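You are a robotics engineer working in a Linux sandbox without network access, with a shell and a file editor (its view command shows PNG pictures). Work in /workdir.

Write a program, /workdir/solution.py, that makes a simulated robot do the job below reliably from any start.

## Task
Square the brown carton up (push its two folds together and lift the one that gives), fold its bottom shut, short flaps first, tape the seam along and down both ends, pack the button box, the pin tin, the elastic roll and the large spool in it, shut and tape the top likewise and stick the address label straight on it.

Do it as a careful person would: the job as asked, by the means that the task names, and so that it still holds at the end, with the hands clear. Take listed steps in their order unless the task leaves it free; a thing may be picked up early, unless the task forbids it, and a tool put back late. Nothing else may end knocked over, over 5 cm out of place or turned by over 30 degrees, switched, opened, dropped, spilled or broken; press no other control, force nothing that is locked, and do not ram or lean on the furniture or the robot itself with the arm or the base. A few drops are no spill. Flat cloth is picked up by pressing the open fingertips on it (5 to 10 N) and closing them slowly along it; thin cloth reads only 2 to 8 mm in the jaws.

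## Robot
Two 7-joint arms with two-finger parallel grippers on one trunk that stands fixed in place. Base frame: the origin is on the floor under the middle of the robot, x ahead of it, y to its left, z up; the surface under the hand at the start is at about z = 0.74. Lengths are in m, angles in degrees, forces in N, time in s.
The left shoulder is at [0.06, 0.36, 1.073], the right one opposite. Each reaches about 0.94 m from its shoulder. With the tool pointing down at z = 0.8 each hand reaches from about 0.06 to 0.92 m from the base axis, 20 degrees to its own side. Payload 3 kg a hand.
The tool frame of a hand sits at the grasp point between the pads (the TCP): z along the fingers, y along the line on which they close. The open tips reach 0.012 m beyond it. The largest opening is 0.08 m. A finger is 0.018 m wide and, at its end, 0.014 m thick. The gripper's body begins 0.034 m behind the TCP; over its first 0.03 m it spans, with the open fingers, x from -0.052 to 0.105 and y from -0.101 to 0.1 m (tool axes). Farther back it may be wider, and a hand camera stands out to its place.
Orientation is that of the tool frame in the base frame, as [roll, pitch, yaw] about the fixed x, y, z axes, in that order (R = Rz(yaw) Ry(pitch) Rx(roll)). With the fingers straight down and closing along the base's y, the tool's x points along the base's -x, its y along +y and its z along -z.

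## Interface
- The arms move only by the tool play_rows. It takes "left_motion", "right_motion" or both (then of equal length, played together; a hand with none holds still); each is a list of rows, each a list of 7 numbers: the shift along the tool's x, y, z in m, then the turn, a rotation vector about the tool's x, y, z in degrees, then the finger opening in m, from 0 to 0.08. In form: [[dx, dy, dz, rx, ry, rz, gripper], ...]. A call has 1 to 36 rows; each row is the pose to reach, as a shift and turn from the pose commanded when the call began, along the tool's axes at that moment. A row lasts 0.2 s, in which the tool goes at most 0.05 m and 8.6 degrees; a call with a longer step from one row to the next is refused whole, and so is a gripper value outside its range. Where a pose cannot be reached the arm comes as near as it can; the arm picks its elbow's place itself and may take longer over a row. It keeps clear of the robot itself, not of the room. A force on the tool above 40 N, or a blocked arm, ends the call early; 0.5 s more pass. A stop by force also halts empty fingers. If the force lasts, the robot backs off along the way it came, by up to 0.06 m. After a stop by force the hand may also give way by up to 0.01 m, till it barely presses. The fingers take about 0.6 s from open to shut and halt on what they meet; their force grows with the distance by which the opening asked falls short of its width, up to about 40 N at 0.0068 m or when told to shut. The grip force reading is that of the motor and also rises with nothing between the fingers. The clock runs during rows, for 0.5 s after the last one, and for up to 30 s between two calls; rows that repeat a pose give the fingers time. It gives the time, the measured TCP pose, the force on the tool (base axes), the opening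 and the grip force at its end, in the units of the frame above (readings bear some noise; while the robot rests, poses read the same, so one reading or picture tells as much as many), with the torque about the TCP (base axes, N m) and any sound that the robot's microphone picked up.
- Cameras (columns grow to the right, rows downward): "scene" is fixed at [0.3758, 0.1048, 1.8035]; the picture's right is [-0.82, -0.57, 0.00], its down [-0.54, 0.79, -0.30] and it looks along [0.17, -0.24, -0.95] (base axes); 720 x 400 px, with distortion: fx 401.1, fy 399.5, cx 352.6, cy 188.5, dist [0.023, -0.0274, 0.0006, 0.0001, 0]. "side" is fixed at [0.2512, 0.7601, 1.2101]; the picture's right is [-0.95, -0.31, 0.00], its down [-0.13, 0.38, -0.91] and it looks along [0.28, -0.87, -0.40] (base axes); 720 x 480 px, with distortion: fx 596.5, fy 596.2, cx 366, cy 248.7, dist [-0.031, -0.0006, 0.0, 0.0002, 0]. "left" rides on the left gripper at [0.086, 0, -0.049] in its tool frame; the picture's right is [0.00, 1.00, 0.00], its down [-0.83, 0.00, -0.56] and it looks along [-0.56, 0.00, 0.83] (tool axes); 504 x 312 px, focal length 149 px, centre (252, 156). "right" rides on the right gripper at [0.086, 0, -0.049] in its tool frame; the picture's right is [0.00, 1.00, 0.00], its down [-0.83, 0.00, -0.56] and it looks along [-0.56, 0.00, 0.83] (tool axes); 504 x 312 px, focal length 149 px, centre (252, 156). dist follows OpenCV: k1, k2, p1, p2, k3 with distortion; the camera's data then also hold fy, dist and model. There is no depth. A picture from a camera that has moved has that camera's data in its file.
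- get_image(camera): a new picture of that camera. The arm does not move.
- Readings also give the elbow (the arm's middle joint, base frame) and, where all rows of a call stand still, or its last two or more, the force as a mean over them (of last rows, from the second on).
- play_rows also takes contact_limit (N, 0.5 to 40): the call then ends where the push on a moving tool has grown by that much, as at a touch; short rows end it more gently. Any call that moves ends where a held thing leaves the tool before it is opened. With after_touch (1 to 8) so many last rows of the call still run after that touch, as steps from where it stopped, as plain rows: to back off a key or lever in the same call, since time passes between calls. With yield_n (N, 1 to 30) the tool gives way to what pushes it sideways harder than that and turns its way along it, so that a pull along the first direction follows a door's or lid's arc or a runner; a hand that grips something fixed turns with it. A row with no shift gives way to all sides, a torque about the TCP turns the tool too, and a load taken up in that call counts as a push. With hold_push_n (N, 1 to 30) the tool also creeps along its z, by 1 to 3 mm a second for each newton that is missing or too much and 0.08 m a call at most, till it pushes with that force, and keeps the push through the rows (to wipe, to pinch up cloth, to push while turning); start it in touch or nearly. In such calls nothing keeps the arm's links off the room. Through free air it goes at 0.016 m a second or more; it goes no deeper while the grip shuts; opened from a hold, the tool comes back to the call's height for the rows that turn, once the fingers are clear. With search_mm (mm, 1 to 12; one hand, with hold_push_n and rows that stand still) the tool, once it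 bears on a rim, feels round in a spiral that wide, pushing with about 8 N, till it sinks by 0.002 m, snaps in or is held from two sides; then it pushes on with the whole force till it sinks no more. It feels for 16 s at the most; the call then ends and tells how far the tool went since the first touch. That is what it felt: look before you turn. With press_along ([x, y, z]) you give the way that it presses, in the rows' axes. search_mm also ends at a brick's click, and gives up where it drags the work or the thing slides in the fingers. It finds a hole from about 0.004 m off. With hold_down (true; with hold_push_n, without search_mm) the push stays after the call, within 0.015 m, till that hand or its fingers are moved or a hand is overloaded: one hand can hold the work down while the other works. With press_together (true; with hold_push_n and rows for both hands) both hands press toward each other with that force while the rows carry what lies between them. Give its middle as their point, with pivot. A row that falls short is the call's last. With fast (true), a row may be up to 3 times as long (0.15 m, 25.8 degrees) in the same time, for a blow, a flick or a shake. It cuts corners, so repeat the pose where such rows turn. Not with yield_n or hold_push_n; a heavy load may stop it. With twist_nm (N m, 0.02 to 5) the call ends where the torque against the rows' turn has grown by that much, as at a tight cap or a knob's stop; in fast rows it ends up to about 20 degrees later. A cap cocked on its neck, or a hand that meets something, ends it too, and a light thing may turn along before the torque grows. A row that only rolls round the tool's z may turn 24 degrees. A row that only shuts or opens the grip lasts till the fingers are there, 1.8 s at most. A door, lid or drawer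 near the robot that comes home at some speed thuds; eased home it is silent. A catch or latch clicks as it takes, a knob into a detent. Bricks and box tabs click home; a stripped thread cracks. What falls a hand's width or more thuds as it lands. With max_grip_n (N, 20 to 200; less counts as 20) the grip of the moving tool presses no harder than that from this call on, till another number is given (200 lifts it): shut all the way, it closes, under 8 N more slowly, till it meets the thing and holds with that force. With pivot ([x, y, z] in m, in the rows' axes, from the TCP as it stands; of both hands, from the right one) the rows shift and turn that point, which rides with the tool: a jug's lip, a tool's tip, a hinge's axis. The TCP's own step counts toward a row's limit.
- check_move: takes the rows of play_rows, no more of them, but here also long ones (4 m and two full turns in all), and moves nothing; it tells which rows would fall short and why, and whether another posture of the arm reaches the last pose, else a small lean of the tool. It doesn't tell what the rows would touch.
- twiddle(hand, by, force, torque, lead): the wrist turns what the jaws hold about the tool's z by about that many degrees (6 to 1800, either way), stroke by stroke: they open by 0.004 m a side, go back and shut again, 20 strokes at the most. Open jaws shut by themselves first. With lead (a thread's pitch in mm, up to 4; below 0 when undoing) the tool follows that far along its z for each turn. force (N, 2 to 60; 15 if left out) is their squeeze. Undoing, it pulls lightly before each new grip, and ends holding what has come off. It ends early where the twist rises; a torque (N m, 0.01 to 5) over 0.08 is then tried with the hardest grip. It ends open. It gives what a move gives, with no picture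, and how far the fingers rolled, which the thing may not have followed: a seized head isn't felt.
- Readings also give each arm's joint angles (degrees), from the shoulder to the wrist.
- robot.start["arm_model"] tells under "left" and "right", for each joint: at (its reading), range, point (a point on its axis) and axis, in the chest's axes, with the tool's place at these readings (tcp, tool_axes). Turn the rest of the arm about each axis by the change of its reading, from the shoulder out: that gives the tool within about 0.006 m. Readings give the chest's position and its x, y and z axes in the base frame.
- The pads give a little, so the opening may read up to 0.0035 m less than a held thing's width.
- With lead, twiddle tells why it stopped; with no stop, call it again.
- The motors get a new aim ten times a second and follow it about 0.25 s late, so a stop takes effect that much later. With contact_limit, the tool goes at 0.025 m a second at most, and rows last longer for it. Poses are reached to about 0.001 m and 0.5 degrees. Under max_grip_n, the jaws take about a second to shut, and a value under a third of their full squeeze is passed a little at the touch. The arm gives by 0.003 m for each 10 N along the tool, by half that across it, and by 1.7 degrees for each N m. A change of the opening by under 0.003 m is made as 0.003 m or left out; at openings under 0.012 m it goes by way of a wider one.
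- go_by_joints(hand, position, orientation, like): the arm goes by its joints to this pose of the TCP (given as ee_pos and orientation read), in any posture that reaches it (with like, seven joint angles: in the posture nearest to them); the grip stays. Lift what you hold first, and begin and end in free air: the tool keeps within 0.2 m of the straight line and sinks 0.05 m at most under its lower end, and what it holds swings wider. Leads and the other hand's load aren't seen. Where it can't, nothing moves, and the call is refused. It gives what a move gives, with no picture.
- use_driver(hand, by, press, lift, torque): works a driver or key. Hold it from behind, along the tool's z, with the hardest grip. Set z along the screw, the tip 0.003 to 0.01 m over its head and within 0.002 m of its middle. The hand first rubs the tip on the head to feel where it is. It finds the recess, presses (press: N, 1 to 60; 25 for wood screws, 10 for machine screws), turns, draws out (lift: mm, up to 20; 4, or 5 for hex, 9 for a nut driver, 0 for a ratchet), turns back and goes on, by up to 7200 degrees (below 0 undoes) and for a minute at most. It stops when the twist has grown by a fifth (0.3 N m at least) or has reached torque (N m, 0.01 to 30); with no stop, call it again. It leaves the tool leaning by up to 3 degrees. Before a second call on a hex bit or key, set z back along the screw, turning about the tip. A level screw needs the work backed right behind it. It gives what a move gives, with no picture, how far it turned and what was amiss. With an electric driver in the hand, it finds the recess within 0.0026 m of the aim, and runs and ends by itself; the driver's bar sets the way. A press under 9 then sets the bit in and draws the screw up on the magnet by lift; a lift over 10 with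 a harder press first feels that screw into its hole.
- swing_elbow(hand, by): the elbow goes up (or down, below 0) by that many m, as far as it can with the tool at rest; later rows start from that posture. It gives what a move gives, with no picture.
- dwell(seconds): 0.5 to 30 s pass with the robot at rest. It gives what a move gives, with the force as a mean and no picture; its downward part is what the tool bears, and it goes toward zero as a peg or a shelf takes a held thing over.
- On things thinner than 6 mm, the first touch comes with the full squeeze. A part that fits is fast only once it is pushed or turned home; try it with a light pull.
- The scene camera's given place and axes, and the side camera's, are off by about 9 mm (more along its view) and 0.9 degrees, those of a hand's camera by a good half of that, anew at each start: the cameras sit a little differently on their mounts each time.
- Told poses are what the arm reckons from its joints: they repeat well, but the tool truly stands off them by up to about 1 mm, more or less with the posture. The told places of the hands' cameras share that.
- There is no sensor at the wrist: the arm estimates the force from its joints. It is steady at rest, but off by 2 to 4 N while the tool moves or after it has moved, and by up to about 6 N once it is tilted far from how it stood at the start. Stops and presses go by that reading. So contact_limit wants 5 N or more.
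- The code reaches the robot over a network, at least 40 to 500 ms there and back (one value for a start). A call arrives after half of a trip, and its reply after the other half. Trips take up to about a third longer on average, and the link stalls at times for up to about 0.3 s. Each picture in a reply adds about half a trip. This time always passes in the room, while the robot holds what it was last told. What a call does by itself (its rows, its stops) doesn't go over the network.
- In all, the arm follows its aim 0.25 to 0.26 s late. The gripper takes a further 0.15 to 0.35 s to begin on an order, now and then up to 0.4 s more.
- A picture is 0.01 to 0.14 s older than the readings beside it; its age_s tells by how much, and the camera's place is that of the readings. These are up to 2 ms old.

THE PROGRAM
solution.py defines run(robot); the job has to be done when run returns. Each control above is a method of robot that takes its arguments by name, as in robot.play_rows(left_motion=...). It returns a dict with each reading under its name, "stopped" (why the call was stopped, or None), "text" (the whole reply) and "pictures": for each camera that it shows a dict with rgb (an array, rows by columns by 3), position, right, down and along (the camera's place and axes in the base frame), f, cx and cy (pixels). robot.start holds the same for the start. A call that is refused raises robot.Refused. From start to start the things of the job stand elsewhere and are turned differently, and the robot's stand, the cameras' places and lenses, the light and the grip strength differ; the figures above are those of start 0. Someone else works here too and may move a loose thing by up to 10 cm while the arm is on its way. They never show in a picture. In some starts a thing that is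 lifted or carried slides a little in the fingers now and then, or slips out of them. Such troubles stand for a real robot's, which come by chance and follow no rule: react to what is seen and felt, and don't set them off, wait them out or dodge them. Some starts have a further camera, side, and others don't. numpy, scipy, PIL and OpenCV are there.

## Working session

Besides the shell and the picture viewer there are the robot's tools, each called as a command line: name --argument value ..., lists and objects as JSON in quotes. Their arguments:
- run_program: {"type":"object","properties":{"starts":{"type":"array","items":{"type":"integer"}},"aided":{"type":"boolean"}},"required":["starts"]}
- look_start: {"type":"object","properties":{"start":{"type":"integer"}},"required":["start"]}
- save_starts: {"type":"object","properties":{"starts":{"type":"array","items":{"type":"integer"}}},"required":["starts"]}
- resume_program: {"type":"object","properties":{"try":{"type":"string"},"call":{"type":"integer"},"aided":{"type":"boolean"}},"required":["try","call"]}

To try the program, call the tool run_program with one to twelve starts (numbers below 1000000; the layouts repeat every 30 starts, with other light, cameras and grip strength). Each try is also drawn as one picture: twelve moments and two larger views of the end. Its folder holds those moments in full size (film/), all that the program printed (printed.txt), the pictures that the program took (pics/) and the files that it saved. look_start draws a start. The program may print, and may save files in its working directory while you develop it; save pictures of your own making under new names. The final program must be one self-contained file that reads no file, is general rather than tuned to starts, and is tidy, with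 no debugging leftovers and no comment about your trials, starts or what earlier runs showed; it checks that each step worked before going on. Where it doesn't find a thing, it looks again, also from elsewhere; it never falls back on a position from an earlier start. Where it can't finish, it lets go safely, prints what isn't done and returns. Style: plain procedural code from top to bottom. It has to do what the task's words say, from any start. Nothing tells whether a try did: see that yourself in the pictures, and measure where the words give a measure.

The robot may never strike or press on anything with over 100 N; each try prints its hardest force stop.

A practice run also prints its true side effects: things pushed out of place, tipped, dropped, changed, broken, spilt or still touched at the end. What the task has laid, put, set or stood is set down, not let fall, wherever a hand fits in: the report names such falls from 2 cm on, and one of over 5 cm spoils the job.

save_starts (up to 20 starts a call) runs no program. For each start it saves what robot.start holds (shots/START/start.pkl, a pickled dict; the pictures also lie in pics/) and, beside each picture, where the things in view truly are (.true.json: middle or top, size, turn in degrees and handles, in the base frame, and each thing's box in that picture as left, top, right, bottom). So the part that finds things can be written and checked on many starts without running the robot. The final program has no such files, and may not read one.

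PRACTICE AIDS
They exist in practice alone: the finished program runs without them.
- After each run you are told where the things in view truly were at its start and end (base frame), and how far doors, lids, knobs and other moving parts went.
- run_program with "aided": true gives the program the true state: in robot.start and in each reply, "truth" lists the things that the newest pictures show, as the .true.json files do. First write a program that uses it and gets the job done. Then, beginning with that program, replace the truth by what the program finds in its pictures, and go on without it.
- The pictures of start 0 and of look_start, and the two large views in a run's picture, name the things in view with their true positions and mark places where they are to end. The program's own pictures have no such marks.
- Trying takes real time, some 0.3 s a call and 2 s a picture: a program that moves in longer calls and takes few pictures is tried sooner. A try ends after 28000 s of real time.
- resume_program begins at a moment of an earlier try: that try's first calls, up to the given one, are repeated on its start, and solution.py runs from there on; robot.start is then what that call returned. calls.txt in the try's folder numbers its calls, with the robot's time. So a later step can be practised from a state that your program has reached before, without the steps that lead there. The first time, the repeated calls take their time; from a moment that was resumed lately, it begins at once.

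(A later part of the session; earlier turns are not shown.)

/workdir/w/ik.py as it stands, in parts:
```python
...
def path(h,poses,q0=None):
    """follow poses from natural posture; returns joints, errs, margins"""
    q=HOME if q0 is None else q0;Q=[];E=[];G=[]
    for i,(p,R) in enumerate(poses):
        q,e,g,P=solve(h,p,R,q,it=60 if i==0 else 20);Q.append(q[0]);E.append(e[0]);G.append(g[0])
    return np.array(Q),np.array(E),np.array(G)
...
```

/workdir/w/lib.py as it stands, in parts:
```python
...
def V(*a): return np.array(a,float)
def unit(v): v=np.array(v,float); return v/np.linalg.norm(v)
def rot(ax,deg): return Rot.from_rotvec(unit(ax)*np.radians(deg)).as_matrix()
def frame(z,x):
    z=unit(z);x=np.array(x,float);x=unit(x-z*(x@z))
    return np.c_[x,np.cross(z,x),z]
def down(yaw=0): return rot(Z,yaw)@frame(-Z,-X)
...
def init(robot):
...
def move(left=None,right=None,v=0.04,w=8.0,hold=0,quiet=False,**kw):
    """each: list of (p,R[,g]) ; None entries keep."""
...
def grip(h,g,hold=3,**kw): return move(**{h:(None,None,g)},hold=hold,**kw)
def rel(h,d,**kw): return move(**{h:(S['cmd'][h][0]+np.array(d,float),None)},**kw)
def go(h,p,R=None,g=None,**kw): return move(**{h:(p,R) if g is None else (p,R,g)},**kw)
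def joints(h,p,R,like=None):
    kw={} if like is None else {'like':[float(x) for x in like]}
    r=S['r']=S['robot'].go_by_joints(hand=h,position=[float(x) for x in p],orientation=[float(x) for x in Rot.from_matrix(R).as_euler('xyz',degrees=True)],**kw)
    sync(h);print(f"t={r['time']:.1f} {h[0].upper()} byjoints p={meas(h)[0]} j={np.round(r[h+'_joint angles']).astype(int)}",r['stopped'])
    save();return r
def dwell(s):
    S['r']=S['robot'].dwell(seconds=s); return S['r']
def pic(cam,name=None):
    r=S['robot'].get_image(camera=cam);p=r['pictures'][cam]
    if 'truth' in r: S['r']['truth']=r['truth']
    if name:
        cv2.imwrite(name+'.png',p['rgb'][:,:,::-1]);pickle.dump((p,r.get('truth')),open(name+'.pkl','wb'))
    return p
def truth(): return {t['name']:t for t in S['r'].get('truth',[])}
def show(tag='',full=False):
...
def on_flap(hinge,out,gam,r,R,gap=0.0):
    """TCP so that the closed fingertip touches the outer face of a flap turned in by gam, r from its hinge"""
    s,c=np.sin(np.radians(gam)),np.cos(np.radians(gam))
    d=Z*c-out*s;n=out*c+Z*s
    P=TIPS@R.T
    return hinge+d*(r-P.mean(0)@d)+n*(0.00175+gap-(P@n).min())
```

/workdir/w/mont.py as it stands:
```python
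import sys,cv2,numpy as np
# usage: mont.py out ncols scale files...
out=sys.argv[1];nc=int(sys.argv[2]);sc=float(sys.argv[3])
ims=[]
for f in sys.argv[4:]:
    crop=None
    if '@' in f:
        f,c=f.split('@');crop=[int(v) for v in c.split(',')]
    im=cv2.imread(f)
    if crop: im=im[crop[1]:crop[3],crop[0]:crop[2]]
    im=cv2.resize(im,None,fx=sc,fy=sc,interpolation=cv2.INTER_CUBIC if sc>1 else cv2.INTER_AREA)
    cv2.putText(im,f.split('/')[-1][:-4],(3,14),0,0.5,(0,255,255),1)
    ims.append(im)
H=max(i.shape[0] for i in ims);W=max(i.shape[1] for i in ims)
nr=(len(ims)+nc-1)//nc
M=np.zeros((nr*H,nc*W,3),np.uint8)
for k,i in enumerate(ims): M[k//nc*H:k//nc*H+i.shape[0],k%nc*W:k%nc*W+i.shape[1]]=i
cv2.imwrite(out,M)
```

resume_program --try "027_start0" --call 70 --aided true

```text
start 0: the program ran to its end; ended at 145 s after 13 calls; force stops 3, the hardest at 46 N; side effects: none; picture: runs/028_start0/film.png
truly, at the start (base frame, m): brown carton middle [0.58, -0.15, 0.742], turned -90.0 degrees; button box middle [0.453, 0.183, 0.76], turned -11.0 degrees; brown carton inside top [0.535, -0.15, 0.813], turned -90.0 degrees; pin tin middle [0.554, 0.158, 0.758], turned -19.0 degrees; elastic roll middle [0.474, 0.268, 0.76], turned -14.0 degrees; large spool middle [0.575, 0.244, 0.776], turned -14.0 degrees; address label middle [0.719, 0.07, 0.815], turned -90.0 degrees; notions board middle [0.514, 0.213, 0.744], turned -14.0 degrees; grey cardigan middle [0.745, 0.309, 0.768], its own corners (two of the hem, then the upper outer ends) [[0.753, 0.383, 0.743], [0.815, 0.23, 0.743], [0.744, 0.255, 0.745], [0.688, 0.311, 0.742]], the middle of its top edge [0.802, 0.337, 0.742], 16% lying open; brown carton back top flap middle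 [0.666, -0.29, 0.751], turned to 0.0 degrees (shut 90.0, open 0.0); brown carton back wall middle [0.58, -0.29, 0.751], turned to 178.0 degrees (shut 90.0, open 0.0); brown carton back bottom flap middle [0.494, -0.29, 0.751], turned to 0.0 degrees (shut 90.0, open 0.0); label feeder middle [0.745, 0.07, 0.777], turned -90.0 degrees; brown carton front top flap middle [0.666, -0.15, 0.742], turned to 0.0 degrees (shut 90.0, open 0.0); brown carton left top flap middle [0.662, -0.12, 0.748], turned to 0.0 degrees (shut 90.0, open 0.0); brown carton left wall middle [0.58, -0.12, 0.748], turned to 2.0 degrees (shut 90.0, open 0.0)
truly, at the end (base frame, m): brown carton middle [0.517, -0.165, 0.861], turned -91.0 degrees; button box middle [0.453, 0.183, 0.76], turned -11.0 degrees; brown carton inside top [0.589, -0.167, 0.906], turned -91.0 degrees; pin tin middle [0.554, 0.158, 0.758], turned -19.0 degrees; elastic roll middle [0.474, 0.268, 0.76], turned -14.0 degrees; large spool middle [0.575, 0.244, 0.776], turned -14.0 degrees; address label middle [0.719, 0.071, 0.815], turned -90.0 degrees; brown carton left bottom flap middle [0.591, -0.092, 0.932], turned to 49.3 degrees (shut 90.0, open 0.0); brown carton right bottom flap middle [0.587, -0.241, 0.931], turned to 50.8 degrees (shut 90.0, open 0.0); brown carton right wall middle [0.586, -0.268, 0.861], turned to 90.1 degrees (shut 90.0, open 0.0); brown carton left wall middle [0.591, -0.065, 0.861], turned to 90.1 degrees (shut 90.0, open 0.0); brown carton front bottom flap middle [0.518, -0.165, 0.948], turned to 1.1 degrees (shut 90.0, open 0.0); brown carton back bottom flap middle [0.661, -0.168, 0.948], turned to 0.0 degrees (shut 90.0, open 0.0); brown carton right top flap middle [0.586, -0.268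, 0.779], turned to -0.0 degrees (shut 90.0, open 0.0); brown carton left top flap middle [0.591, -0.066, 0.779], turned to 2.5 degrees (shut 90.0, open 0.0); brown carton back wall middle [0.661, -0.168, 0.861], turned to 89.9 degrees (shut 90.0, open 0.0)
truly, parts that move: brown carton back top flap turns from 90 (shut) to 0 (open) degrees: 0 at the start, -1.3 to 0 on the way, -1.2 at the end; brown carton back wall turns from 90 (shut) to 0 (open) degrees: 178 at the start, 88.6 to 178 on the way, 89.9 at the end; brown carton back bottom flap turns from 90 (shut) to 0 (open) degrees: 0 at the start, 0 to 0 on the way, 0 at the end; brown carton front top flap turns from 90 (shut) to 0 (open) degrees: 0 at the start, 0 to 0 on the way, 0 at the end; brown carton left top flap turns from 90 (shut) to 0 (open) degrees: 0 at the start, 0 to 2.6 on the way, 2.5 at the end; brown carton left wall turns from 90 (shut) to 0 (open) degrees: 2 at the start, 2 to 91.4 on the way, 90.1 at the end; brown carton right wall turns from 90 (shut) to 0 (open) degrees: 88.6 at the start, 85.2 to 91.4 on the way, 90.1 at the end; brown carton left bottom flap turns from 90 (shut) to 0 (open) degrees: 0 at the start, 0 to 96.8 on the way, 49.3 at the end
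0.066, 0.779] [0.592, -0.064, 0.815] [-0.99, 0.11, 0.0]
t=121.4 L p=[ 0.5942 -0.0121  1.0118] err=1.8mm/1.3 F=[ 0.1 -0.3  1.8] w=0.0 j=[ 12  16  16 115  64  44 -19]
t=121.4 R p=[ 0.5837 -0.3188  1.0121] err=1.0mm/0.5 F=[0.6 1.  3.7] w=0.0 j=[  2   6 -11 125  52  71 -38]
t=122.5 L p=[ 0.5927 -0.0332  0.9622] err=0.6mm/1.4 F=[ 0.5 -0.8  3. ] w=0.0 j=[ 16  22  15 113  68  40 -24]
t=122.5 R p=[ 0.5842 -0.2991  0.9626] err=1.4mm/0.2 F=[ 1.7 -0.2  4.3] w=0.0 j=[  3  11 -10 126  56  66 -42]
TRUTH  C [0.518, -0.158, 0.861] yaw -91.0 tilt 90 Bb=0 Bf=1 Bl=1 Br=-0 Tl=2 Tr=-0 Wb=95 Wl=85 Wr=85
t=124.7 L p=[ 0.5918 -0.083   0.952 ] err=2.4mm/1.3 F=[-0.3  5.8  2.8] w=0.0 j=[ 20  27  17 108  67  36 -21]
t=124.7 R p=[ 0.5859 -0.2501  0.951 ] err=3.2mm/0.4 F=[ 0.2 -4.6  2.9] w=0.0 j=[  6  11  -7 127  60  61 -41]
TRUTH 45 C [0.517, -0.165, 0.861] yaw -92.0 tilt 90 Bb=0 Bf=1 Bl=40 Br=41 Tl=2 Tr=-0 Wb=90 Wl=90 Wr=90
t=126.9 L p=[ 0.5916 -0.0984  0.9324] err=3.7mm/1.1 F=[-0.1  4.5  7.4] w=0.0 j=[ 21  30  18 106  68  33 -22]
t=126.9 R p=[ 0.5868 -0.2347  0.9317] err=3.8mm/0.4 F=[ 0.4 -2.3  6. ] w=0.0 j=[  7  14  -5 127  62  58 -42]
TRUTH 90 C [0.518, -0.165, 0.861] yaw -92.0 tilt 90 Bb=0 Bf=1 Bl=82 Br=83 Tl=2 Tr=-0 Wb=89 Wl=91 Wr=91
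t=130.8 L p=[ 0.5925 -0.0434  0.9623] err=0.4mm/1.4 F=[-0.9  0.7  1.6] w=0.0 j=[ 16  23  16 112  67  39 -23]
t=130.8 R p=[ 0.5849 -0.2892  0.9626] err=1.2mm/0.2 F=[1.  1.3 1.2] w=0.0 j=[  3  10  -9 127  57  65 -42]
TRUTH 0 C [0.517, -0.165, 0.861] yaw -91.0 tilt 90 Bb=0 Bf=1 Bl=42 Br=42 Tl=2 Tr=-0 Wb=90 Wl=90 Wr=90
t=134.6 L p=[ 0.5908 -0.102   0.923 ] err=3.8mm/1.2 F=[1.2 3.3 7.8] w=0.0 j=[ 20  32  18 106  68  32 -23]
t=134.6 R p=[ 0.5867 -0.2322  0.9216] err=3.5mm/0.2 F=[ 1.1 -2.2  6.5] w=0.0 j=[  6  15  -4 127  63  58 -44]
TRUTH 105 C [0.518, -0.165, 0.861] yaw -91.0 tilt 90 Bb=0 Bf=1 Bl=97 Br=99 Tl=2 Tr=-0 Wb=90 Wl=90 Wr=90
t=138.4 L p=[ 0.5924 -0.0437  0.9625] err=0.5mm/1.4 F=[-1.1 -1.7  2.4] w=0.0 j=[ 16  23  17 112  67  39 -23]
t=138.4 R p=[ 0.5842 -0.2893  0.9623] err=1.6mm/0.2 F=[0.9 0.3 2.3] w=0.0 j=[  2  10  -8 127  57  65 -42]
TRUTH 0 C [0.517, -0.165, 0.861] yaw -91.0 tilt 90 Bb=0 Bf=1 Bl=49 Br=51 Tl=2 Tr=-0 Wb=90 Wl=90 Wr=90
t=139.4 L p=[ 0.5933 -0.0234  0.9619] err=0.4mm/1.4 F=[-0.6 -0.7  2.7] w=0.0 j=[ 14  22  16 114  67  40 -24]
t=139.4 R p=[ 0.5841 -0.3092  0.962 ] err=1.2mm/0.2 F=[2.  0.5 0.6] w=0.0 j=[  1  11  -9 126  56  66 -42]
TRUTH  C [0.517, -0.165, 0.861] yaw -91.0 tilt 90 Bb=0 Bf=1 Bl=49 Br=51 Tl=2 Tr=-0 Wb=90 Wl=90 Wr=90
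```

```bash
cd /workdir; python3 w/mont.py /tmp/m.png 2 1.5 runs/028_start0/s1.png@100,0,600,340 runs/028_start0/s2.png@150,60,500,300 runs/028_start0/s3.png@100,0,600,340 runs/028_start0/s4.png@150,60,500,300; tail -14 runs/028_start0/calls.txt; head -9 runs/028_start0/printed.txt
```

```text
70 116.8 s play_rows
71 121.4 s play_rows
72 122.5 s play_rows
73 124.7 s play_rows
74 126.9 s play_rows
75 127.0 s get_image
76 127.2 s get_image
77 130.8 s play_rows
78 134.6 s play_rows
79 138.4 s play_rows
80 139.4 s play_rows
81 145.0 s dwell
82 145.1 s get_image
83 145.3 s get_image
restored state of t= 116.8 now 116.8
brown carton right bottom flap [0.586, -0.268, 0.944] [0.586, -0.268, 0.908] [-0.99, 0.11, 0.0]
brown carton left bottom flap [0.592, -0.064, 0.944] [0.592, -0.064, 0.908] [0.99, -0.11, 0.0]
brown carton back bottom flap [0.66, -0.173, 0.948] [0.66, -0.173, 0.912] [-0.03, -1.0, 0.0]
brown carton front bottom flap [0.518, -0.158, 0.948] [0.518, -0.158, 0.912] [0.03, 1.0, 0.0]
brown carton right top flap [0.586, -0.268, 0.779] [0.586, -0.268, 0.815] [0.99, -0.11, 0.0]
brown carton left top flap [0.592, -0.066, 0.779] [0.592, -0.064, 0.815] [-0.99, 0.11, 0.0]
t=121.4 L p=[ 0.5942 -0.0121  1.0118] err=1.8mm/1.3 F=[ 0.1 -0.3  1.8] w=0.0 j=[ 12  16  16 115  64  44 -19]
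t=121.4 R p=[ 0.5837 -0.3188  1.0121] err=1.0mm/0.5 F=[0.6 1.  3.7] w=0.0 j=[  2   6 -11 125  52  71 -38]
```

View /tmp/m.png

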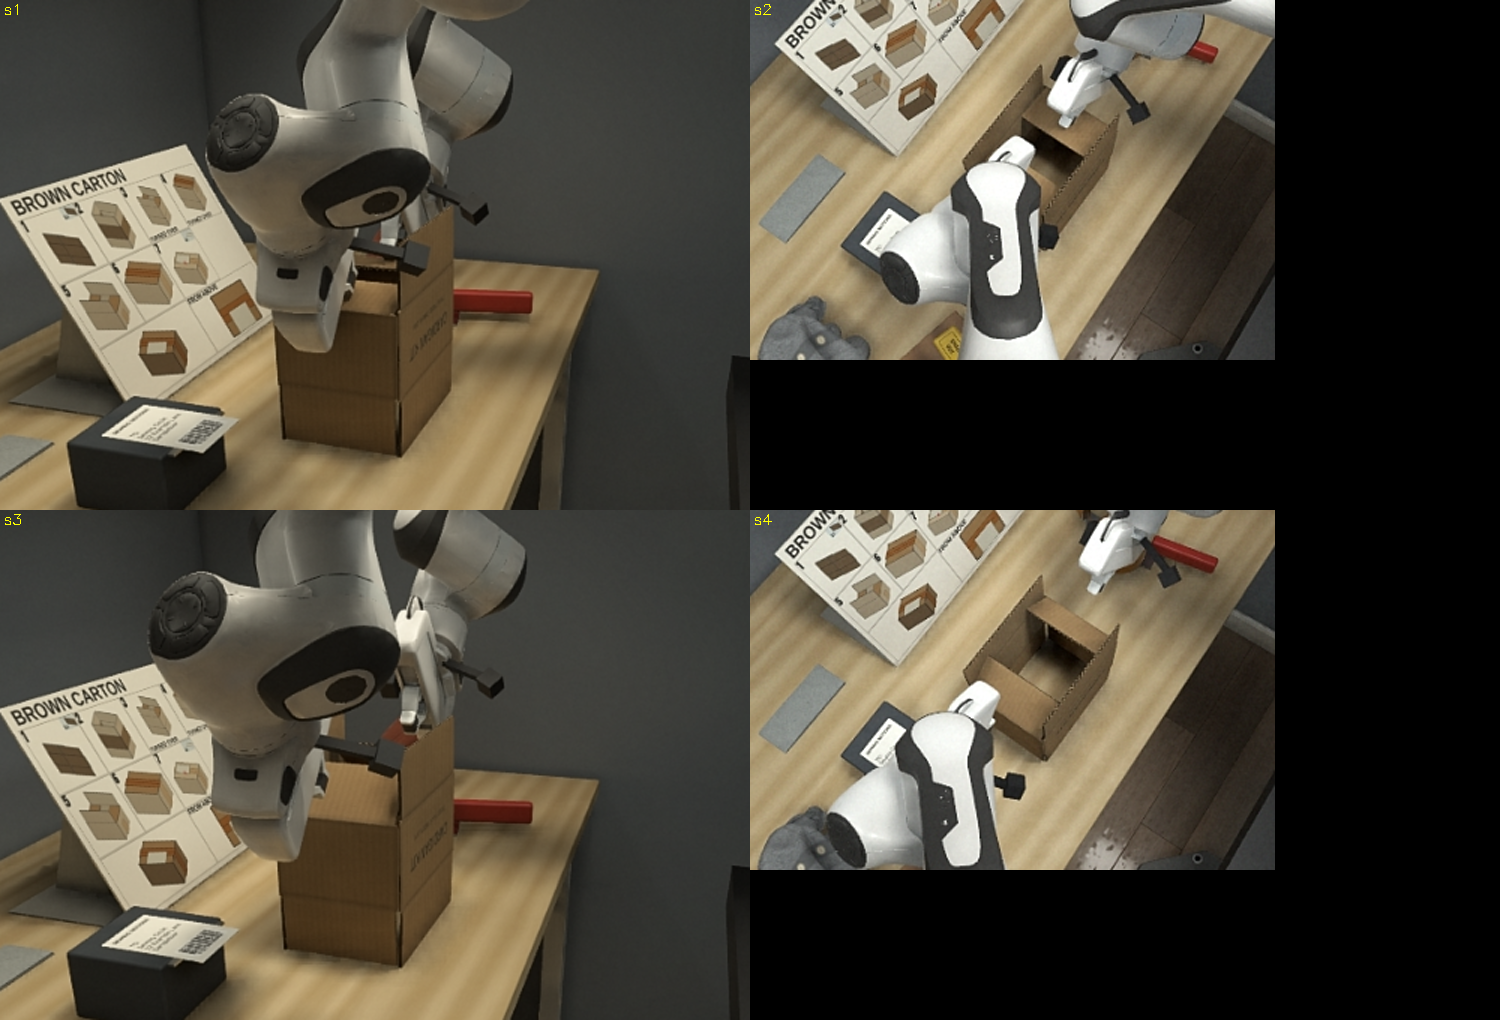

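```bash
cd /workdir; cat > solution.py <<'E'
import sys;sys.path.insert(0,'/workdir/w')
from lib import *
def run(robot):
    init(robot)
    hl=V(0.591,-0.065,0.908);hr=V(0.586,-0.268,0.908);u=unit(hl-hr)
    RL=rot(X,-48)@down(0);RR=rot(X,48)@down(0)
    def P(g,r=0.045,gap=0): return dict(left=(on_flap(hl,u,g,r,RL,gap),RL,0.0),right=(on_flap(hr,-u,g,r,RR,gap),RR,0.0))
    def sweep(a,b,P=P):
        L=[P(g) for g in np.linspace(a,b,int(abs(b-a)/8)+2)[1:]]
        move(left=[l['left'] for l in L],right=[l['right'] for l in L],hold=2);show(b)
    dwell(20);show()
    sweep(105,20)
    q=P(0,gap=0.03);move(**{h:(q[h][0]+0.1*Z,)+q[h][1:] for h in q})
    hf=V(0.518,-0.165,0.912);hb=V(0.661,-0.168,0.912);f=unit(hb-hf)
    RL=frame(V(1,0,-1),-Z);RR=frame(V(-1,0,-1),-Z)
    def Q(g,r=0.058,gap=0): return dict(left=(on_flap(hf,-f,g,r,RL,gap),RL,0.0),right=(on_flap(hb,f,g,r,RR,gap),RR,0.0))
    q=Q(0,gap=0.02)
    joints('right',q['right'][0]+0.06*Z,RR);joints('left',q['left'][0]+0.06*Z,RL)
    move(**q)
    for a in range(0,90,15):
        sweep(a,a+15,Q)
        if a==30: pic('side','s1')
    pic('side','s2')
E
```

```text
(no output)
```

resume_program --try "028_start0" --call 78 --aided true

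```text
start 0: the program crashed; ended at 160 s after 4 calls; force stops 0; side effects: none; picture: runs/029_start0/film.png
truly, at the start (base frame, m): brown carton middle [0.58, -0.15, 0.742], turned -90.0 degrees; button box middle [0.453, 0.183, 0.76], turned -11.0 degrees; brown carton inside top [0.535, -0.15, 0.813], turned -90.0 degrees; pin tin middle [0.554, 0.158, 0.758], turned -19.0 degrees; elastic roll middle [0.474, 0.268, 0.76], turned -14.0 degrees; large spool middle [0.575, 0.244, 0.776], turned -14.0 degrees; address label middle [0.719, 0.07, 0.815], turned -90.0 degrees; notions board middle [0.514, 0.213, 0.744], turned -14.0 degrees; grey cardigan middle [0.745, 0.309, 0.768], its own corners (two of the hem, then the upper outer ends) [[0.753, 0.383, 0.743], [0.815, 0.23, 0.743], [0.744, 0.255, 0.745], [0.688, 0.311, 0.742]], the middle of its top edge [0.802, 0.337, 0.742], 16% lying open; brown carton back top flap middle [0.666, -0.29, 0.751], turned to 0.0 degrees (shut 90.0, open 0.0); brown carton back wall middle [0.58, -0.29, 0.751], turned to 178.0 degrees (shut 90.0, open 0.0); brown carton back bottom flap middle [0.494, -0.29, 0.751], turned to 0.0 degrees (shut 90.0, open 0.0); label feeder middle [0.745, 0.07, 0.777], turned -90.0 degrees; brown carton front top flap middle [0.666, -0.15, 0.742], turned to 0.0 degrees (shut 90.0, open 0.0); brown carton left top flap middle [0.662, -0.12, 0.748], turned to 0.0 degrees (shut 90.0, open 0.0); brown carton left wall middle [0.58, -0.12, 0.748], turned to 2.0 degrees (shut 90.0, open 0.0)
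truly, at the end (base frame, m): brown carton middle [0.516, -0.165, 0.861], turned -91.0 degrees; button box middle [0.453, 0.183, 0.76], turned -11.0 degrees; brown carton inside top [0.588, -0.167, 0.906], turned -91.0 degrees; pin tin middle [0.554, 0.158, 0.758], turned -19.0 degrees; elastic roll middle [0.474, 0.268, 0.76], turned -14.0 degrees; large spool middle [0.575, 0.244, 0.776], turned -14.0 degrees; address label middle [0.719, 0.071, 0.815], turned -90.0 degrees; brown carton left bottom flap middle [0.59, -0.095, 0.927], turned to 57.4 degrees (shut 90.0, open 0.0); brown carton right bottom flap middle [0.587, -0.238, 0.926], turned to 59.3 degrees (shut 90.0, open 0.0); brown carton front bottom flap middle [0.517, -0.165, 0.948], turned to 1.1 degrees (shut 90.0, open 0.0); brown carton back bottom flap middle [0.66, -0.168, 0.948], turned to 0.0 degrees (shut 90.0, open 0.0); brown carton left wall middle [0.59, -0.065, 0.861], turned to 89.8 degrees (shut 90.0, open 0.0); brown carton right wall middle [0.586, -0.269, 0.861], turned to 89.8 degrees (shut 90.0, open 0.0); brown carton back wall middle [0.66, -0.168, 0.861], turned to 90.2 degrees (shut 90.0, open 0.0); brown carton left top flap middle [0.59, -0.066, 0.779], turned to 2.5 degrees (shut 90.0, open 0.0); brown carton right top flap middle [0.586, -0.269, 0.779], turned to -0.0 degrees (shut 90.0, open 0.0)
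truly, parts that move: brown carton back top flap turns from 90 (shut) to 0 (open) degrees: 0 at the start, 0 to 0 on the way, 0 at the end; brown carton back wall turns from 90 (shut) to 0 (open) degrees: 178 at the start, 89.4 to 178 on the way, 90.2 at the end; brown carton back bottom flap turns from 90 (shut) to 0 (open) degrees: 0 at the start, 0 to 0 on the way, 0 at the end; brown carton front top flap turns from 90 (shut) to 0 (open) degrees: 0 at the start, 0 to 0 on the way, 0 at the end; brown carton left top flap turns from 90 (shut) to 0 (open) degrees: 0 at the start, 0 to 2.5 on the way, 2.5 at the end; brown carton left wall turns from 90 (shut) to 0 (open) degrees: 2 at the start, 2 to 90.6 on the way, 89.8 at the end; brown carton right bottom flap turns from 90 (shut) to 0 (open) degrees: -0 at the start, -0 to 100 on the way, 59.3 at the end; brown carton left bottom flap turns from 90 (shut) to 0 (open) degrees: 0.7 at the start, 0.7 to 97 on the way, 57.4 at the end
restored state of t= 134.6 now 134.6
TRUTH  C [0.517, -0.165, 0.861] yaw -91.0 tilt 90 Bb=0 Bf=1 Bl=97 Br=100 Tl=2 Tr=-0 Wb=90 Wl=90 Wr=90
t=158.4 L p=[ 0.591  -0.0644  0.9615] err=0.8mm/1.4 F=[-1.3  0.4  0.6] w=0.0 j=[ 17  24  17 111  67  37 -21]
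t=158.4 R p=[ 0.5851 -0.2689  0.961 ] err=1.1mm/0.2 F=[0.5 2.1 1.8] w=0.0 j=[  4  10  -7 127  58  63 -41]
TRUTH 20 C [0.516, -0.165, 0.861] yaw -91.0 tilt 90 Bb=0 Bf=1 Bl=57 Br=59 Tl=2 Tr=-0 Wb=90 Wl=90 Wr=90
t=159.7 L p=[ 0.5934 -0.0128  1.06  ] err=2.5mm/1.3 F=[0.3 0.2 1.6] w=0.0 j=[ 13  12  15 114  61  47 -13]
t=159.7 R p=[ 0.5839 -0.3196  1.0609] err=1.6mm/0.3 F=[0.5 1.5 1.4] w=0.0 j=[  0   2 -10 123  50  74 -33]
Traceback (most recent call last):
  File "solution.py", line 18, in run
    joints('right',q['right'][0]+0.06*Z,RR);joints('left',q['left'][0]+0.06*Z,RL)
    ~~~~~~^^^^^^^^^^^^^^^^^^^^^^^^^^^^^^^^^
  File "/workdir/w/lib.py", line 81, in joints
    r=S['r']=S['robot'].go_by_joints(hand=h,position=[float(x) for x in p],orientation=[float(x) for x in Rot.from_matrix(R).as_euler('xyz',degrees=True)],**kw)
             ~~~~~~~~~~~~~~~~~~~~~~~^^^^^^^^^^^^^^^^^^^^^^^^^^^^^^^^^^^^^^^^^^^^^^^^^^^^^^^^^^^^^^^^^^^^^^^^^^^^^^^^^^^^^^^^^^^^^^^^^^^^^^^^^^^^^^^^^^^^^^^^^^^^
Refused: it found no way there; nothing moved
```

```bash
cd /workdir; tail -4 runs/029_start0/calls.txt; cat > solution.py <<'E'
import sys;sys.path.insert(0,'/workdir/w')
from lib import *
def run(robot):
    init(robot)
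    def sweep(a,b,P):
        L=[P(g) for g in np.linspace(a,b,int(abs(b-a)/8)+2)[1:]]
        move(left=[l['left'] for l in L],right=[l['right'] for l in L],hold=2);show(b)
    hf=V(0.517,-0.165,0.912);hb=V(0.660,-0.168,0.912);f=unit(hb-hf)
    RL=frame(V(0.7,0,-1),-Z);RR=frame(V(-0.6,0,-1),-Z)
    def Q(g,r=0.055,gap=0): return dict(left=(on_flap(hf,-f,g,r,RL,gap),RL,0.0),right=(on_flap(hb,f,g,r,RR,gap),RR,0.0))
    q=Q(0,gap=0.02)
    move(right=[(V(0.62,-0.3,1.06),down(0)),(V(0.62,-0.3,1.06),down(90)),(V(0.66,-0.3,1.06),down(170)),(q['right'][0]+0.06*Z,RR)])
    move(left=(q['left'][0]+0.06*Z,RL))
    move(**q)
    for a in range(0,90,15):
        sweep(a,a+15,Q)
        if a==30: pic('side','s1')
    pic('side','s2')
E
```

```text
78 134.6 s play_rows
79 155.2 s dwell
80 158.4 s play_rows
81 159.7 s play_rows
```

resume_program --try "029_start0" --call 81 --aided true

```text
start 0: the program ran to its end; ended at 180 s after 12 calls; force stops 0; side effects: np carton back is still touched; np carton back bottom is still touched; np carton front bottom is still touched; picture: runs/030_start0/film.png
truly, at the start (base frame, m): brown carton middle [0.58, -0.15, 0.742], turned -90.0 degrees; button box middle [0.453, 0.183, 0.76], turned -11.0 degrees; brown carton inside top [0.535, -0.15, 0.813], turned -90.0 degrees; pin tin middle [0.554, 0.158, 0.758], turned -19.0 degrees; elastic roll middle [0.474, 0.268, 0.76], turned -14.0 degrees; large spool middle [0.575, 0.244, 0.776], turned -14.0 degrees; address label middle [0.719, 0.07, 0.815], turned -90.0 degrees; notions board middle [0.514, 0.213, 0.744], turned -14.0 degrees; grey cardigan middle [0.745, 0.309, 0.768], its own corners (two of the hem, then the upper outer ends) [[0.753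, 0.383, 0.743], [0.815, 0.23, 0.743], [0.744, 0.255, 0.745], [0.688, 0.311, 0.742]], the middle of its top edge [0.802, 0.337, 0.742], 16% lying open; brown carton back top flap middle [0.666, -0.29, 0.751], turned to 0.0 degrees (shut 90.0, open 0.0); brown carton back wall middle [0.58, -0.29, 0.751], turned to 178.0 degrees (shut 90.0, open 0.0); brown carton back bottom flap middle [0.494, -0.29, 0.751], turned to 0.0 degrees (shut 90.0, open 0.0); label feeder middle [0.745, 0.07, 0.777], turned -90.0 degrees; brown carton front top flap middle [0.666, -0.15, 0.742], turned to 0.0 degrees (shut 90.0, open 0.0); brown carton left top flap middle [0.662, -0.12, 0.748], turned to 0.0 degrees (shut 90.0, open 0.0); brown carton left wall middle [0.58, -0.12, 0.748], turned to 2.0 degrees (shut 90.0, open 0.0)
truly, at the end (base frame, m): brown carton middle [0.473, -0.169, 0.855], turned -90.0 degrees; button box middle [0.453, 0.183, 0.76], turned -11.0 degrees; pin tin middle [0.554, 0.158, 0.758], turned -19.0 degrees; elastic roll middle [0.474, 0.268, 0.76], turned -14.0 degrees; large spool middle [0.575, 0.244, 0.776], turned -14.0 degrees; address label middle [0.719, 0.071, 0.815], turned -90.0 degrees; brown carton back bottom flap middle [0.598, -0.169, 0.964], turned to 2.0 degrees (shut 90.0, open 0.0); brown carton back wall middle [0.614, -0.169, 0.879], turned to 90.0 degrees (shut 90.0, open 0.0); brown carton right bottom flap middle [0.532, -0.24, 0.931], turned to 59.3 degrees (shut 90.0, open 0.0); brown carton left bottom flap middle [0.532, -0.098, 0.932], turned to 57.5 degrees (shut 90.0, open 0.0); brown carton front bottom flap middle [0.461, -0.169, 0.94], turned to 5.4 degrees (shut 90.0, open 0.0); brown carton right wall middle [0.544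, -0.271, 0.867], turned to 90.0 degrees (shut 90.0, open 0.0); brown carton left wall middle [0.543, -0.067, 0.867], turned to 90.0 degrees (shut 90.0, open 0.0); brown carton back top flap middle [0.629, -0.169, 0.794], turned to -0.2 degrees (shut 90.0, open 0.0); brown carton front top flap middle [0.496, -0.169, 0.773], turned to 14.9 degrees (shut 90.0, open 0.0); brown carton right top flap middle [0.558, -0.27, 0.786], turned to 1.2 degrees (shut 90.0, open 0.0)
truly, parts that move: brown carton back top flap turns from 90 (shut) to 0 (open) degrees: 0 at the start, -0.2 to 0.3 on the way, -0.2 at the end; brown carton back wall turns from 90 (shut) to 0 (open) degrees: 178 at the start, 89.7 to 178 on the way, 90 at the end; brown carton back bottom flap turns from 90 (shut) to 0 (open) degrees: 0 at the start, 0 to 4.1 on the way, 2 at the end; brown carton front top flap turns from 90 (shut) to 0 (open) degrees: 0 at the start, 0 to 14.9 on the way, 14.9 at the end; brown carton left top flap turns from 90 (shut) to 0 (open) degrees: 0 at the start, 0 to 2.5 on the way, 2.5 at the end; brown carton left wall turns from 90 (shut) to 0 (open) degrees: 2 at the start, 2 to 90.3 on the way, 90 at the end; brown carton right bottom flap turns from 90 (shut) to 0 (open) degrees: 99.4 at the start, 59.2 to 100 on the way, 59.3 at the end; brown carton left bottom flap turns from 90 (shut) to 0 (open) degrees: 96.8 at the start, 57.4 to 97 on the way, 57.5 at the end
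es)
t=171.0 L p=[ 0.4867 -0.1535  1.0365] err=60.9mm/4.6 F=[-1.4  1.   2.1] w=0.0 j=[ 54  14  -1 112 -40  37  82]
t=171.0 R p=[ 0.6945 -0.1698  1.0083] err=31.1mm/0.2 F=[-0.2 -2.8 -0.8] w=0.0 j=[  11   51    6   48    4  111 -163]
   !! left hand out of reach, approached as far as the arm can: row 1 (row 1: the arm would meet the other arm; short by 0.028 m and 2.0 degrees)
t=171.9 L p=[ 0.4927 -0.1567  1.0218] err=51.6mm/3.7 F=[-1.3  0.4  0.6] w=0.0 j=[ 55  16  -2 111 -42  36  85]
t=171.9 R p=[ 0.6816 -0.1689  0.9928] err=26.5mm/0.2 F=[0.7 0.  1.4] w=0.0 j=[  11   46    6   59    4  105 -164]
   !! left hand out of reach, approached as far as the arm can: row 1 (row 1: the arm would meet the other arm; short by 0.016 m and 1.0 degrees)
TRUTH 15 C [0.516, -0.165, 0.861] yaw -91.0 tilt 90 Bb=0 Bf=1 Bl=57 Br=59 Tb=0 Tf=2 Wb=90 Wl=90 Wr=90
t=173.5 L p=[ 0.5322 -0.1643  0.9723] err=1.1mm/0.4 F=[-2.1  0.2  2. ] w=0.0 j=[ 55  26  -4 104 -46  36  86]
t=173.5 R p=[ 0.6447 -0.1678  0.9726] err=0.7mm/0.4 F=[ 1.  -0.6 -0.1] w=0.0 j=[  10   37    7   77    4   95 -164]
TRUTH 30 C [0.496, -0.168, 0.861] yaw -90.0 tilt 84 Bb=1 Bf=1 Bl=57 Br=59 Tb=-0 Tf=2 Wb=91 Wl=89 Wr=89
t=174.9 L p=[ 0.5464 -0.1651  0.9632] err=0.5mm/0.4 F=[-3.   0.4  1.2] w=0.0 j=[ 54  28  -4 102 -46  36  85]
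t=174.9 R p=[ 0.6309 -0.1673  0.9639] err=0.7mm/0.4 F=[ 0.9 -2.6  1.4] w=0.0 j=[  10   35    8   82    5   92 -164]
TRUTH 45 C [0.487, -0.168, 0.859] yaw -90.0 tilt 80 Bb=1 Bf=1 Bl=57 Br=59 Tb=-0 Tf=2 Wb=91 Wl=89 Wr=89
t=176.6 L p=[ 0.5549 -0.166   0.9543] err=3.0mm/0.8 F=[-6.7  2.5  6.9] w=0.0 j=[ 53  30  -4 101 -45  35  84]
t=176.6 R p=[ 0.6213 -0.1672  0.9523] err=1.9mm/0.6 F=[ 4.3 -2.8  2.3] w=0.0 j=[  10   34    8   86    5   90 -164]
TRUTH 60 C [0.479, -0.168, 0.858] yaw -90.0 tilt 77 Bb=1 Bf=5 Bl=58 Br=59 Tb=-0 Tf=4 Wb=90 Wl=90 Wr=90
t=178.0 L p=[ 0.5561 -0.1678  0.9489] err=10.2mm/2.1 F=[-14.2   5.   17.3] w=0.0 j=[ 52  31  -3 100 -43  34  82]
t=178.0 R p=[ 0.6191 -0.1674  0.9433] err=5.6mm/0.8 F=[12.9 -1.4  3.8] w=0.0 j=[  10   33    8   88    5   88 -164]
TRUTH 75 C [0.473, -0.168, 0.855] yaw -90.0 tilt 80 Bb=4 Bf=5 Bl=58 Br=59 Tb=-0 Tf=14 Wb=90 Wl=90 Wr=90
t=179.4 L p=[ 0.5557 -0.1709  0.9427] err=17.5mm/3.3 F=[-17.4   5.3  27.1] w=0.0 j=[ 51  32  -2  99 -42  34  81]
t=179.4 R p=[ 0.6198 -0.1679  0.9358] err=11.2mm/1.2 F=[20.3 -1.  10.3] w=0.0 j=[  12   34    6   88    6   87 -165]
TRUTH 90 C [0.473, -0.169, 0.855] yaw -90.0 tilt 80 Bb=2 Bf=5 Bl=58 Br=59 Tb=-0 Tf=15 Wb=90 Wl=90 Wr=90
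```

```bash
cd /workdir; cat > solution.py <<'E'
import sys;sys.path.insert(0,'/workdir/w')
from lib import *
def run(robot):
    init(robot)
    def sweep(a,b,P):
        L=[P(g) for g in np.linspace(a,b,int(abs(b-a)/8)+2)[1:]]
        move(left=[l['left'] for l in L],right=[l['right'] for l in L],hold=2);show(b)
    c=V(0.588,-0.167,0.968)
    go('left',V(0.58,0.12,1.06),quiet=True)
    def Pn(a,dz=0): return (c+rot(Z,-a)@V(0.072,0,dz),down(89-a))
    move(right=Pn(0,0.06)+(0.04,),quiet=True);move(right=Pn(0));grip('right',0.0)
    move(right=[Pn(a,0.001) for a in range(0,90,6)]+[Pn(89)],hold=2);show()
    grip('right',0.03,quiet=True);rel('right',V(0,0,0.05),quiet=True);show()
    T=truth()
    for n,t in T.items():
        if 'bottom flap' in n: print(n,t['centre'],t['pivot'],t['axis'])
    hf=V(0.588,-0.167+0.0715,0.912);hb=V(0.588,-0.167-0.0715,0.912)
    RL=rot(X,-48)@down(0);RR=rot(X,48)@down(0)
    def Q(g,r=0.05,gap=0): return dict(left=(on_flap(hf,Y,g,r,RL,gap),RL,0.0),right=(on_flap(hb,-Y,g,r,RR,gap),RR,0.0))
    q=Q(0,gap=0.02)
    move(**{h:(q[h][0]+0.05*Z,)+q[h][1:] for h in q},quiet=True)
    move(**q,quiet=True)
    for a in range(0,60,15):
        sweep(a,a+15,Q)
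        if a==15: pic('side','s1')
    pic('side','s2')
E
```

```text
(no output)
```

resume_program --try "029_start0" --call 81 --aided true

```text
start 0: the program ran to its end; ended at 182 s after 15 calls; force stops 3, the hardest at 51 N; side effects: np carton back bottom is still touched; np carton front bottom is still touched; picture: runs/031_start0/film.png
truly, at the start (base frame, m): brown carton middle [0.58, -0.15, 0.742], turned -90.0 degrees; button box middle [0.453, 0.183, 0.76], turned -11.0 degrees; brown carton inside top [0.535, -0.15, 0.813], turned -90.0 degrees; pin tin middle [0.554, 0.158, 0.758], turned -19.0 degrees; elastic roll middle [0.474, 0.268, 0.76], turned -14.0 degrees; large spool middle [0.575, 0.244, 0.776], turned -14.0 degrees; address label middle [0.719, 0.07, 0.815], turned -90.0 degrees; notions board middle [0.514, 0.213, 0.744], turned -14.0 degrees; grey cardigan middle [0.745, 0.309, 0.768], its own corners (two of the hem, then the upper outer ends) [[0.753, 0.383, 0.743], [0.815, 0.23, 0.743], [0.744, 0.255, 0.745], [0.688, 0.311, 0.742]], the middle of its top edge [0.802, 0.337, 0.742], 16% lying open; brown carton back top flap middle [0.666, -0.29, 0.751], turned to 0.0 degrees (shut 90.0, open 0.0); brown carton back wall middle [0.58, -0.29, 0.751], turned to 178.0 degrees (shut 90.0, open 0.0); brown carton back bottom flap middle [0.494, -0.29, 0.751], turned to 0.0 degrees (shut 90.0, open 0.0); label feeder middle [0.745, 0.07, 0.777], turned -90.0 degrees; brown carton front top flap middle [0.666, -0.15, 0.742], turned to 0.0 degrees (shut 90.0, open 0.0); brown carton left top flap middle [0.662, -0.12, 0.748], turned to 0.0 degrees (shut 90.0, open 0.0); brown carton left wall middle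 [0.58, -0.12, 0.748], turned to 2.0 degrees (shut 90.0, open 0.0)
truly, at the end (base frame, m): brown carton middle [0.606, -0.095, 0.861], turned 176.0 degrees; button box middle [0.453, 0.183, 0.76], turned -11.0 degrees; brown carton inside top [0.601, -0.167, 0.907], turned 176.0 degrees; pin tin middle [0.554, 0.158, 0.758], turned -19.0 degrees; elastic roll middle [0.474, 0.268, 0.76], turned -14.0 degrees; large spool middle [0.575, 0.244, 0.776], turned -14.0 degrees; address label middle [0.719, 0.071, 0.815], turned -90.0 degrees; brown carton front bottom flap middle [0.606, -0.098, 0.948], turned to 5.3 degrees (shut 90.0, open 0.0); brown carton back bottom flap middle [0.596, -0.235, 0.949], turned to 5.4 degrees (shut 90.0, open 0.0); brown carton back wall middle [0.596, -0.239, 0.862], turned to 90.1 degrees (shut 90.0, open 0.0); brown carton right bottom flap middle [0.53, -0.162, 0.927], turned to 59.3 degrees (shut 90.0, open 0.0); brown carton left bottom flap middle [0.672, -0.172, 0.928], turned to 57.7 degrees (shut 90.0, open 0.0); brown carton right wall middle [0.499, -0.16, 0.862], turned to 89.9 degrees (shut 90.0, open 0.0); brown carton left wall middle [0.702, -0.174, 0.862], turned to 89.9 degrees (shut 90.0, open 0.0); brown carton front top flap middle [0.606, -0.096, 0.775], turned to -0.2 degrees (shut 90.0, open 0.0); brown carton back top flap middle [0.596, -0.24, 0.776], turned to -0.7 degrees (shut 90.0, open 0.0)
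truly, parts that move: brown carton back top flap turns from 90 (shut) to 0 (open) degrees: 0 at the start, -1 to 1.4 on the way, -0.7 at the end; brown carton back wall turns from 90 (shut) to 0 (open) degrees: 178 at the start, 89.7 to 178 on the way, 90.1 at the end; brown carton back bottom flap turns from 90 (shut) to 0 (open) degrees: 0 at the start, -0.1 to 5.4 on the way, 5.4 at the end; brown carton front top flap turns from 90 (shut) to 0 (open) degrees: 0 at the start, -1.3 to 1.1 on the way, -0.2 at the end; brown carton left top flap turns from 90 (shut) to 0 (open) degrees: 0 at the start, 0 to 2.5 on the way, 2.5 at the end; brown carton left wall turns from 90 (shut) to 0 (open) degrees: 2 at the start, 2 to 90.3 on the way, 89.9 at the end; brown carton right bottom flap turns from 90 (shut) to 0 (open) degrees: 99.4 at the start, 59.2 to 100 on the way, 59.3 at the end; brown carton left bottom flap turns from 90 (shut) to 0 (open) degrees: 96.8 at the start, 57.3 to 97 on the way, 57.7 at the end
3 -71]
t=171.4 R p=[ 0.5882 -0.2402  0.9681] err=1.6mm/0.1 F=[-0.1 -1.5  0.5] w=0.0031 j=[ 24   7 -12 127   2  47  12]
TRUTH  C [0.591, -0.096, 0.861] yaw 180.0 tilt 90 Bb=-0 Bf=1 Bl=57 Br=59 Tb=0 Tr=-0 Wb=92 Wl=88 Wr=88
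TRUTH  C [0.591, -0.096, 0.861] yaw 180.0 tilt 90 Bb=-0 Bf=1 Bl=57 Br=59 Tb=0 Tr=-0 Wb=92 Wl=88 Wr=88
brown carton back bottom flap [0.587, -0.24, 0.948] [0.587, -0.24, 0.912] [-1.0, 0.0, 0.0]
brown carton right bottom flap [0.518, -0.169, 0.926] [0.487, -0.168, 0.908] [0.03, 1.0, 0.0]
brown carton left bottom flap [0.661, -0.167, 0.927] [0.691, -0.168, 0.908] [-0.03, -1.0, 0.0]
brown carton front bottom flap [0.591, -0.097, 0.948] [0.591, -0.096, 0.912] [1.0, 0.0, 0.0]
t=178.6 L p=[ 0.5909 -0.0833  0.9714] err=8.9mm/1.2 F=[-0.3 17.8  1.7] w=0.0 j=[ 18  25  18 109  65  36 -18]
t=178.6 R p=[ 0.5882 -0.2514  0.9713] err=9.1mm/0.7 F=[  0.4 -15.7   3.3] w=0.0 j=[ 14  10 -15 127  60  63 -39]
TRUTH 15 C [0.595, -0.096, 0.862] yaw 178.0 tilt 90 Bb=5 Bf=5 Bl=58 Br=59 Tb=0 Tf=1 Wb=90 Wl=90 Wr=90
t=179.8 L p=[ 0.5978 -0.0824  0.9705] err=27.4mm/1.5 F=[-0.3 12.5  1.9] w=0.0075 j=[ 18  26  18 108  65  35 -18]
t=179.8 R p=[ 0.5912 -0.2546  0.9712] err=28.9mm/1.9 F=[ -0.1 -10.3   1.1] w=0.0 j=[ 14  10 -15 127  60  62 -39]
   !! stopped in row 3 (left hand): the force on the tool passed its limit at 42 N (the readings are from after the stop); the commanded pose is now the measured one
TRUTH 30 C [0.602, -0.096, 0.865] yaw 176.0 tilt 91 Bb=5 Bf=5 Bl=58 Br=59 Tb=-0 Tf=1 Wb=90 Wl=90 Wr=90
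t=181.1 L p=[ 0.6013 -0.0855  0.9695] err=39.1mm/1.2 F=[-0.6  9.5  3.9] w=0.0 j=[ 19  26  18 107  64  34 -16]
t=181.1 R p=[ 0.5925 -0.2554  0.9711] err=44.1mm/2.1 F=[  1.  -10.4   2.6] w=0.0 j=[ 13  10 -15 127  60  62 -39]
   !! stopped in row 2 (left hand): the force on the tool passed its limit at 48 N (the readings are from after the stop); the commanded pose is now the measured one
TRUTH 45 C [0.602, -0.099, 0.862] yaw 177.0 tilt 90 Bb=5 Bf=5 Bl=58 Br=59 Tb=1 Tf=-1 Wb=90 Wl=90 Wr=90
t=182.1 L p=[ 0.6072 -0.0786  0.9673] err=54.6mm/2.1 F=[ 0.4 12.9  2.9] w=0.0 j=[ 18  27  18 107  64  34 -17]
t=182.1 R p=[ 0.5943 -0.2518  0.9708] err=49.5mm/2.2 F=[ 1.8 -6.3  2.2] w=0.0092 j=[ 13  10 -14 126  61  62 -39]
   !! stopped in row 3 (right hand): the force on the tool passed its limit at 51 N (the readings are from after the stop); the commanded pose is now the measured one
TRUTH 60 C [0.607, -0.095, 0.861] yaw 175.0 tilt 88 Bb=5 Bf=5 Bl=58 Br=59 Tb=-1 Tf=-0 Wb=90 Wl=90 Wr=90
```

```bash
cd /workdir; tail -16 runs/031_start0/calls.txt | head -8; cat > solution.py <<'E'
import sys;sys.path.insert(0,'/workdir/w')
from lib import *
def run(robot):
    init(robot)
    c=V(0.589,-0.168,0.912)
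    hf=c+0.072*Y;hb=c-0.072*Y
    RL=rot(X,-55)@down(-90);RR=rot(X,55)@down(90)
    def sweep(h,a,b,r=0.048):
        hh,o,R=(hf,Y,RL) if h=='left' else (hb,-Y,RR)
        move(**{h:[(on_flap(hh,o,g,r,R),R,0.0) for g in np.linspace(a,b,int(abs(b-a)/8)+2)[1:]]},hold=2);show(b)
    move(right=[(V(0.59,-0.34,1.03),down(45),0.0),(on_flap(hb,-Y,0,0.048,RR,0.03),RR)],left=[(V(0.59,0.05,1.06),down(-45),0.08),(c+V(0,0.033,0.1),down(-90))])
    go('left',c+V(0,0.033,0.05),quiet=True)
    go('left',c+V(0,0.033,0.005),v=0.01,hold=2);show()
    pic('side','s1')
    go('right',on_flap(hb,-Y,0,0.048,RR,0.003),quiet=True)
    sweep('right',0,30);sweep('right',30,60);sweep('right',60,100)
    pic('side','s2')
    move(left=[(c+V(0,0.04,0.1),None),(c+V(0,0.13,0.1),RL,0.0),(on_flap(hf,Y,0,0.048,RL,0.01),RL)]);show()
    sweep('left',0,45);sweep('left',45,100)
    pic('side','s3')
    dwell(5)
    move(left=[(on_flap(hf,Y,g,0.048,RL),RL) for g in(75,50,25,0)],right=[(on_flap(hb,-Y,g,0.048,RR),RR) for g in(75,50,25,0)],v=0.01,hold=2);show()
    pic('side','s4')
E
```

```text
81 159.7 s play_rows
82 161.1 s play_rows
83 164.3 s play_rows
84 165.3 s play_rows
85 167.2 s play_rows
86 171.4 s play_rows
87 173.2 s play_rows
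88 174.2 s play_rows
```

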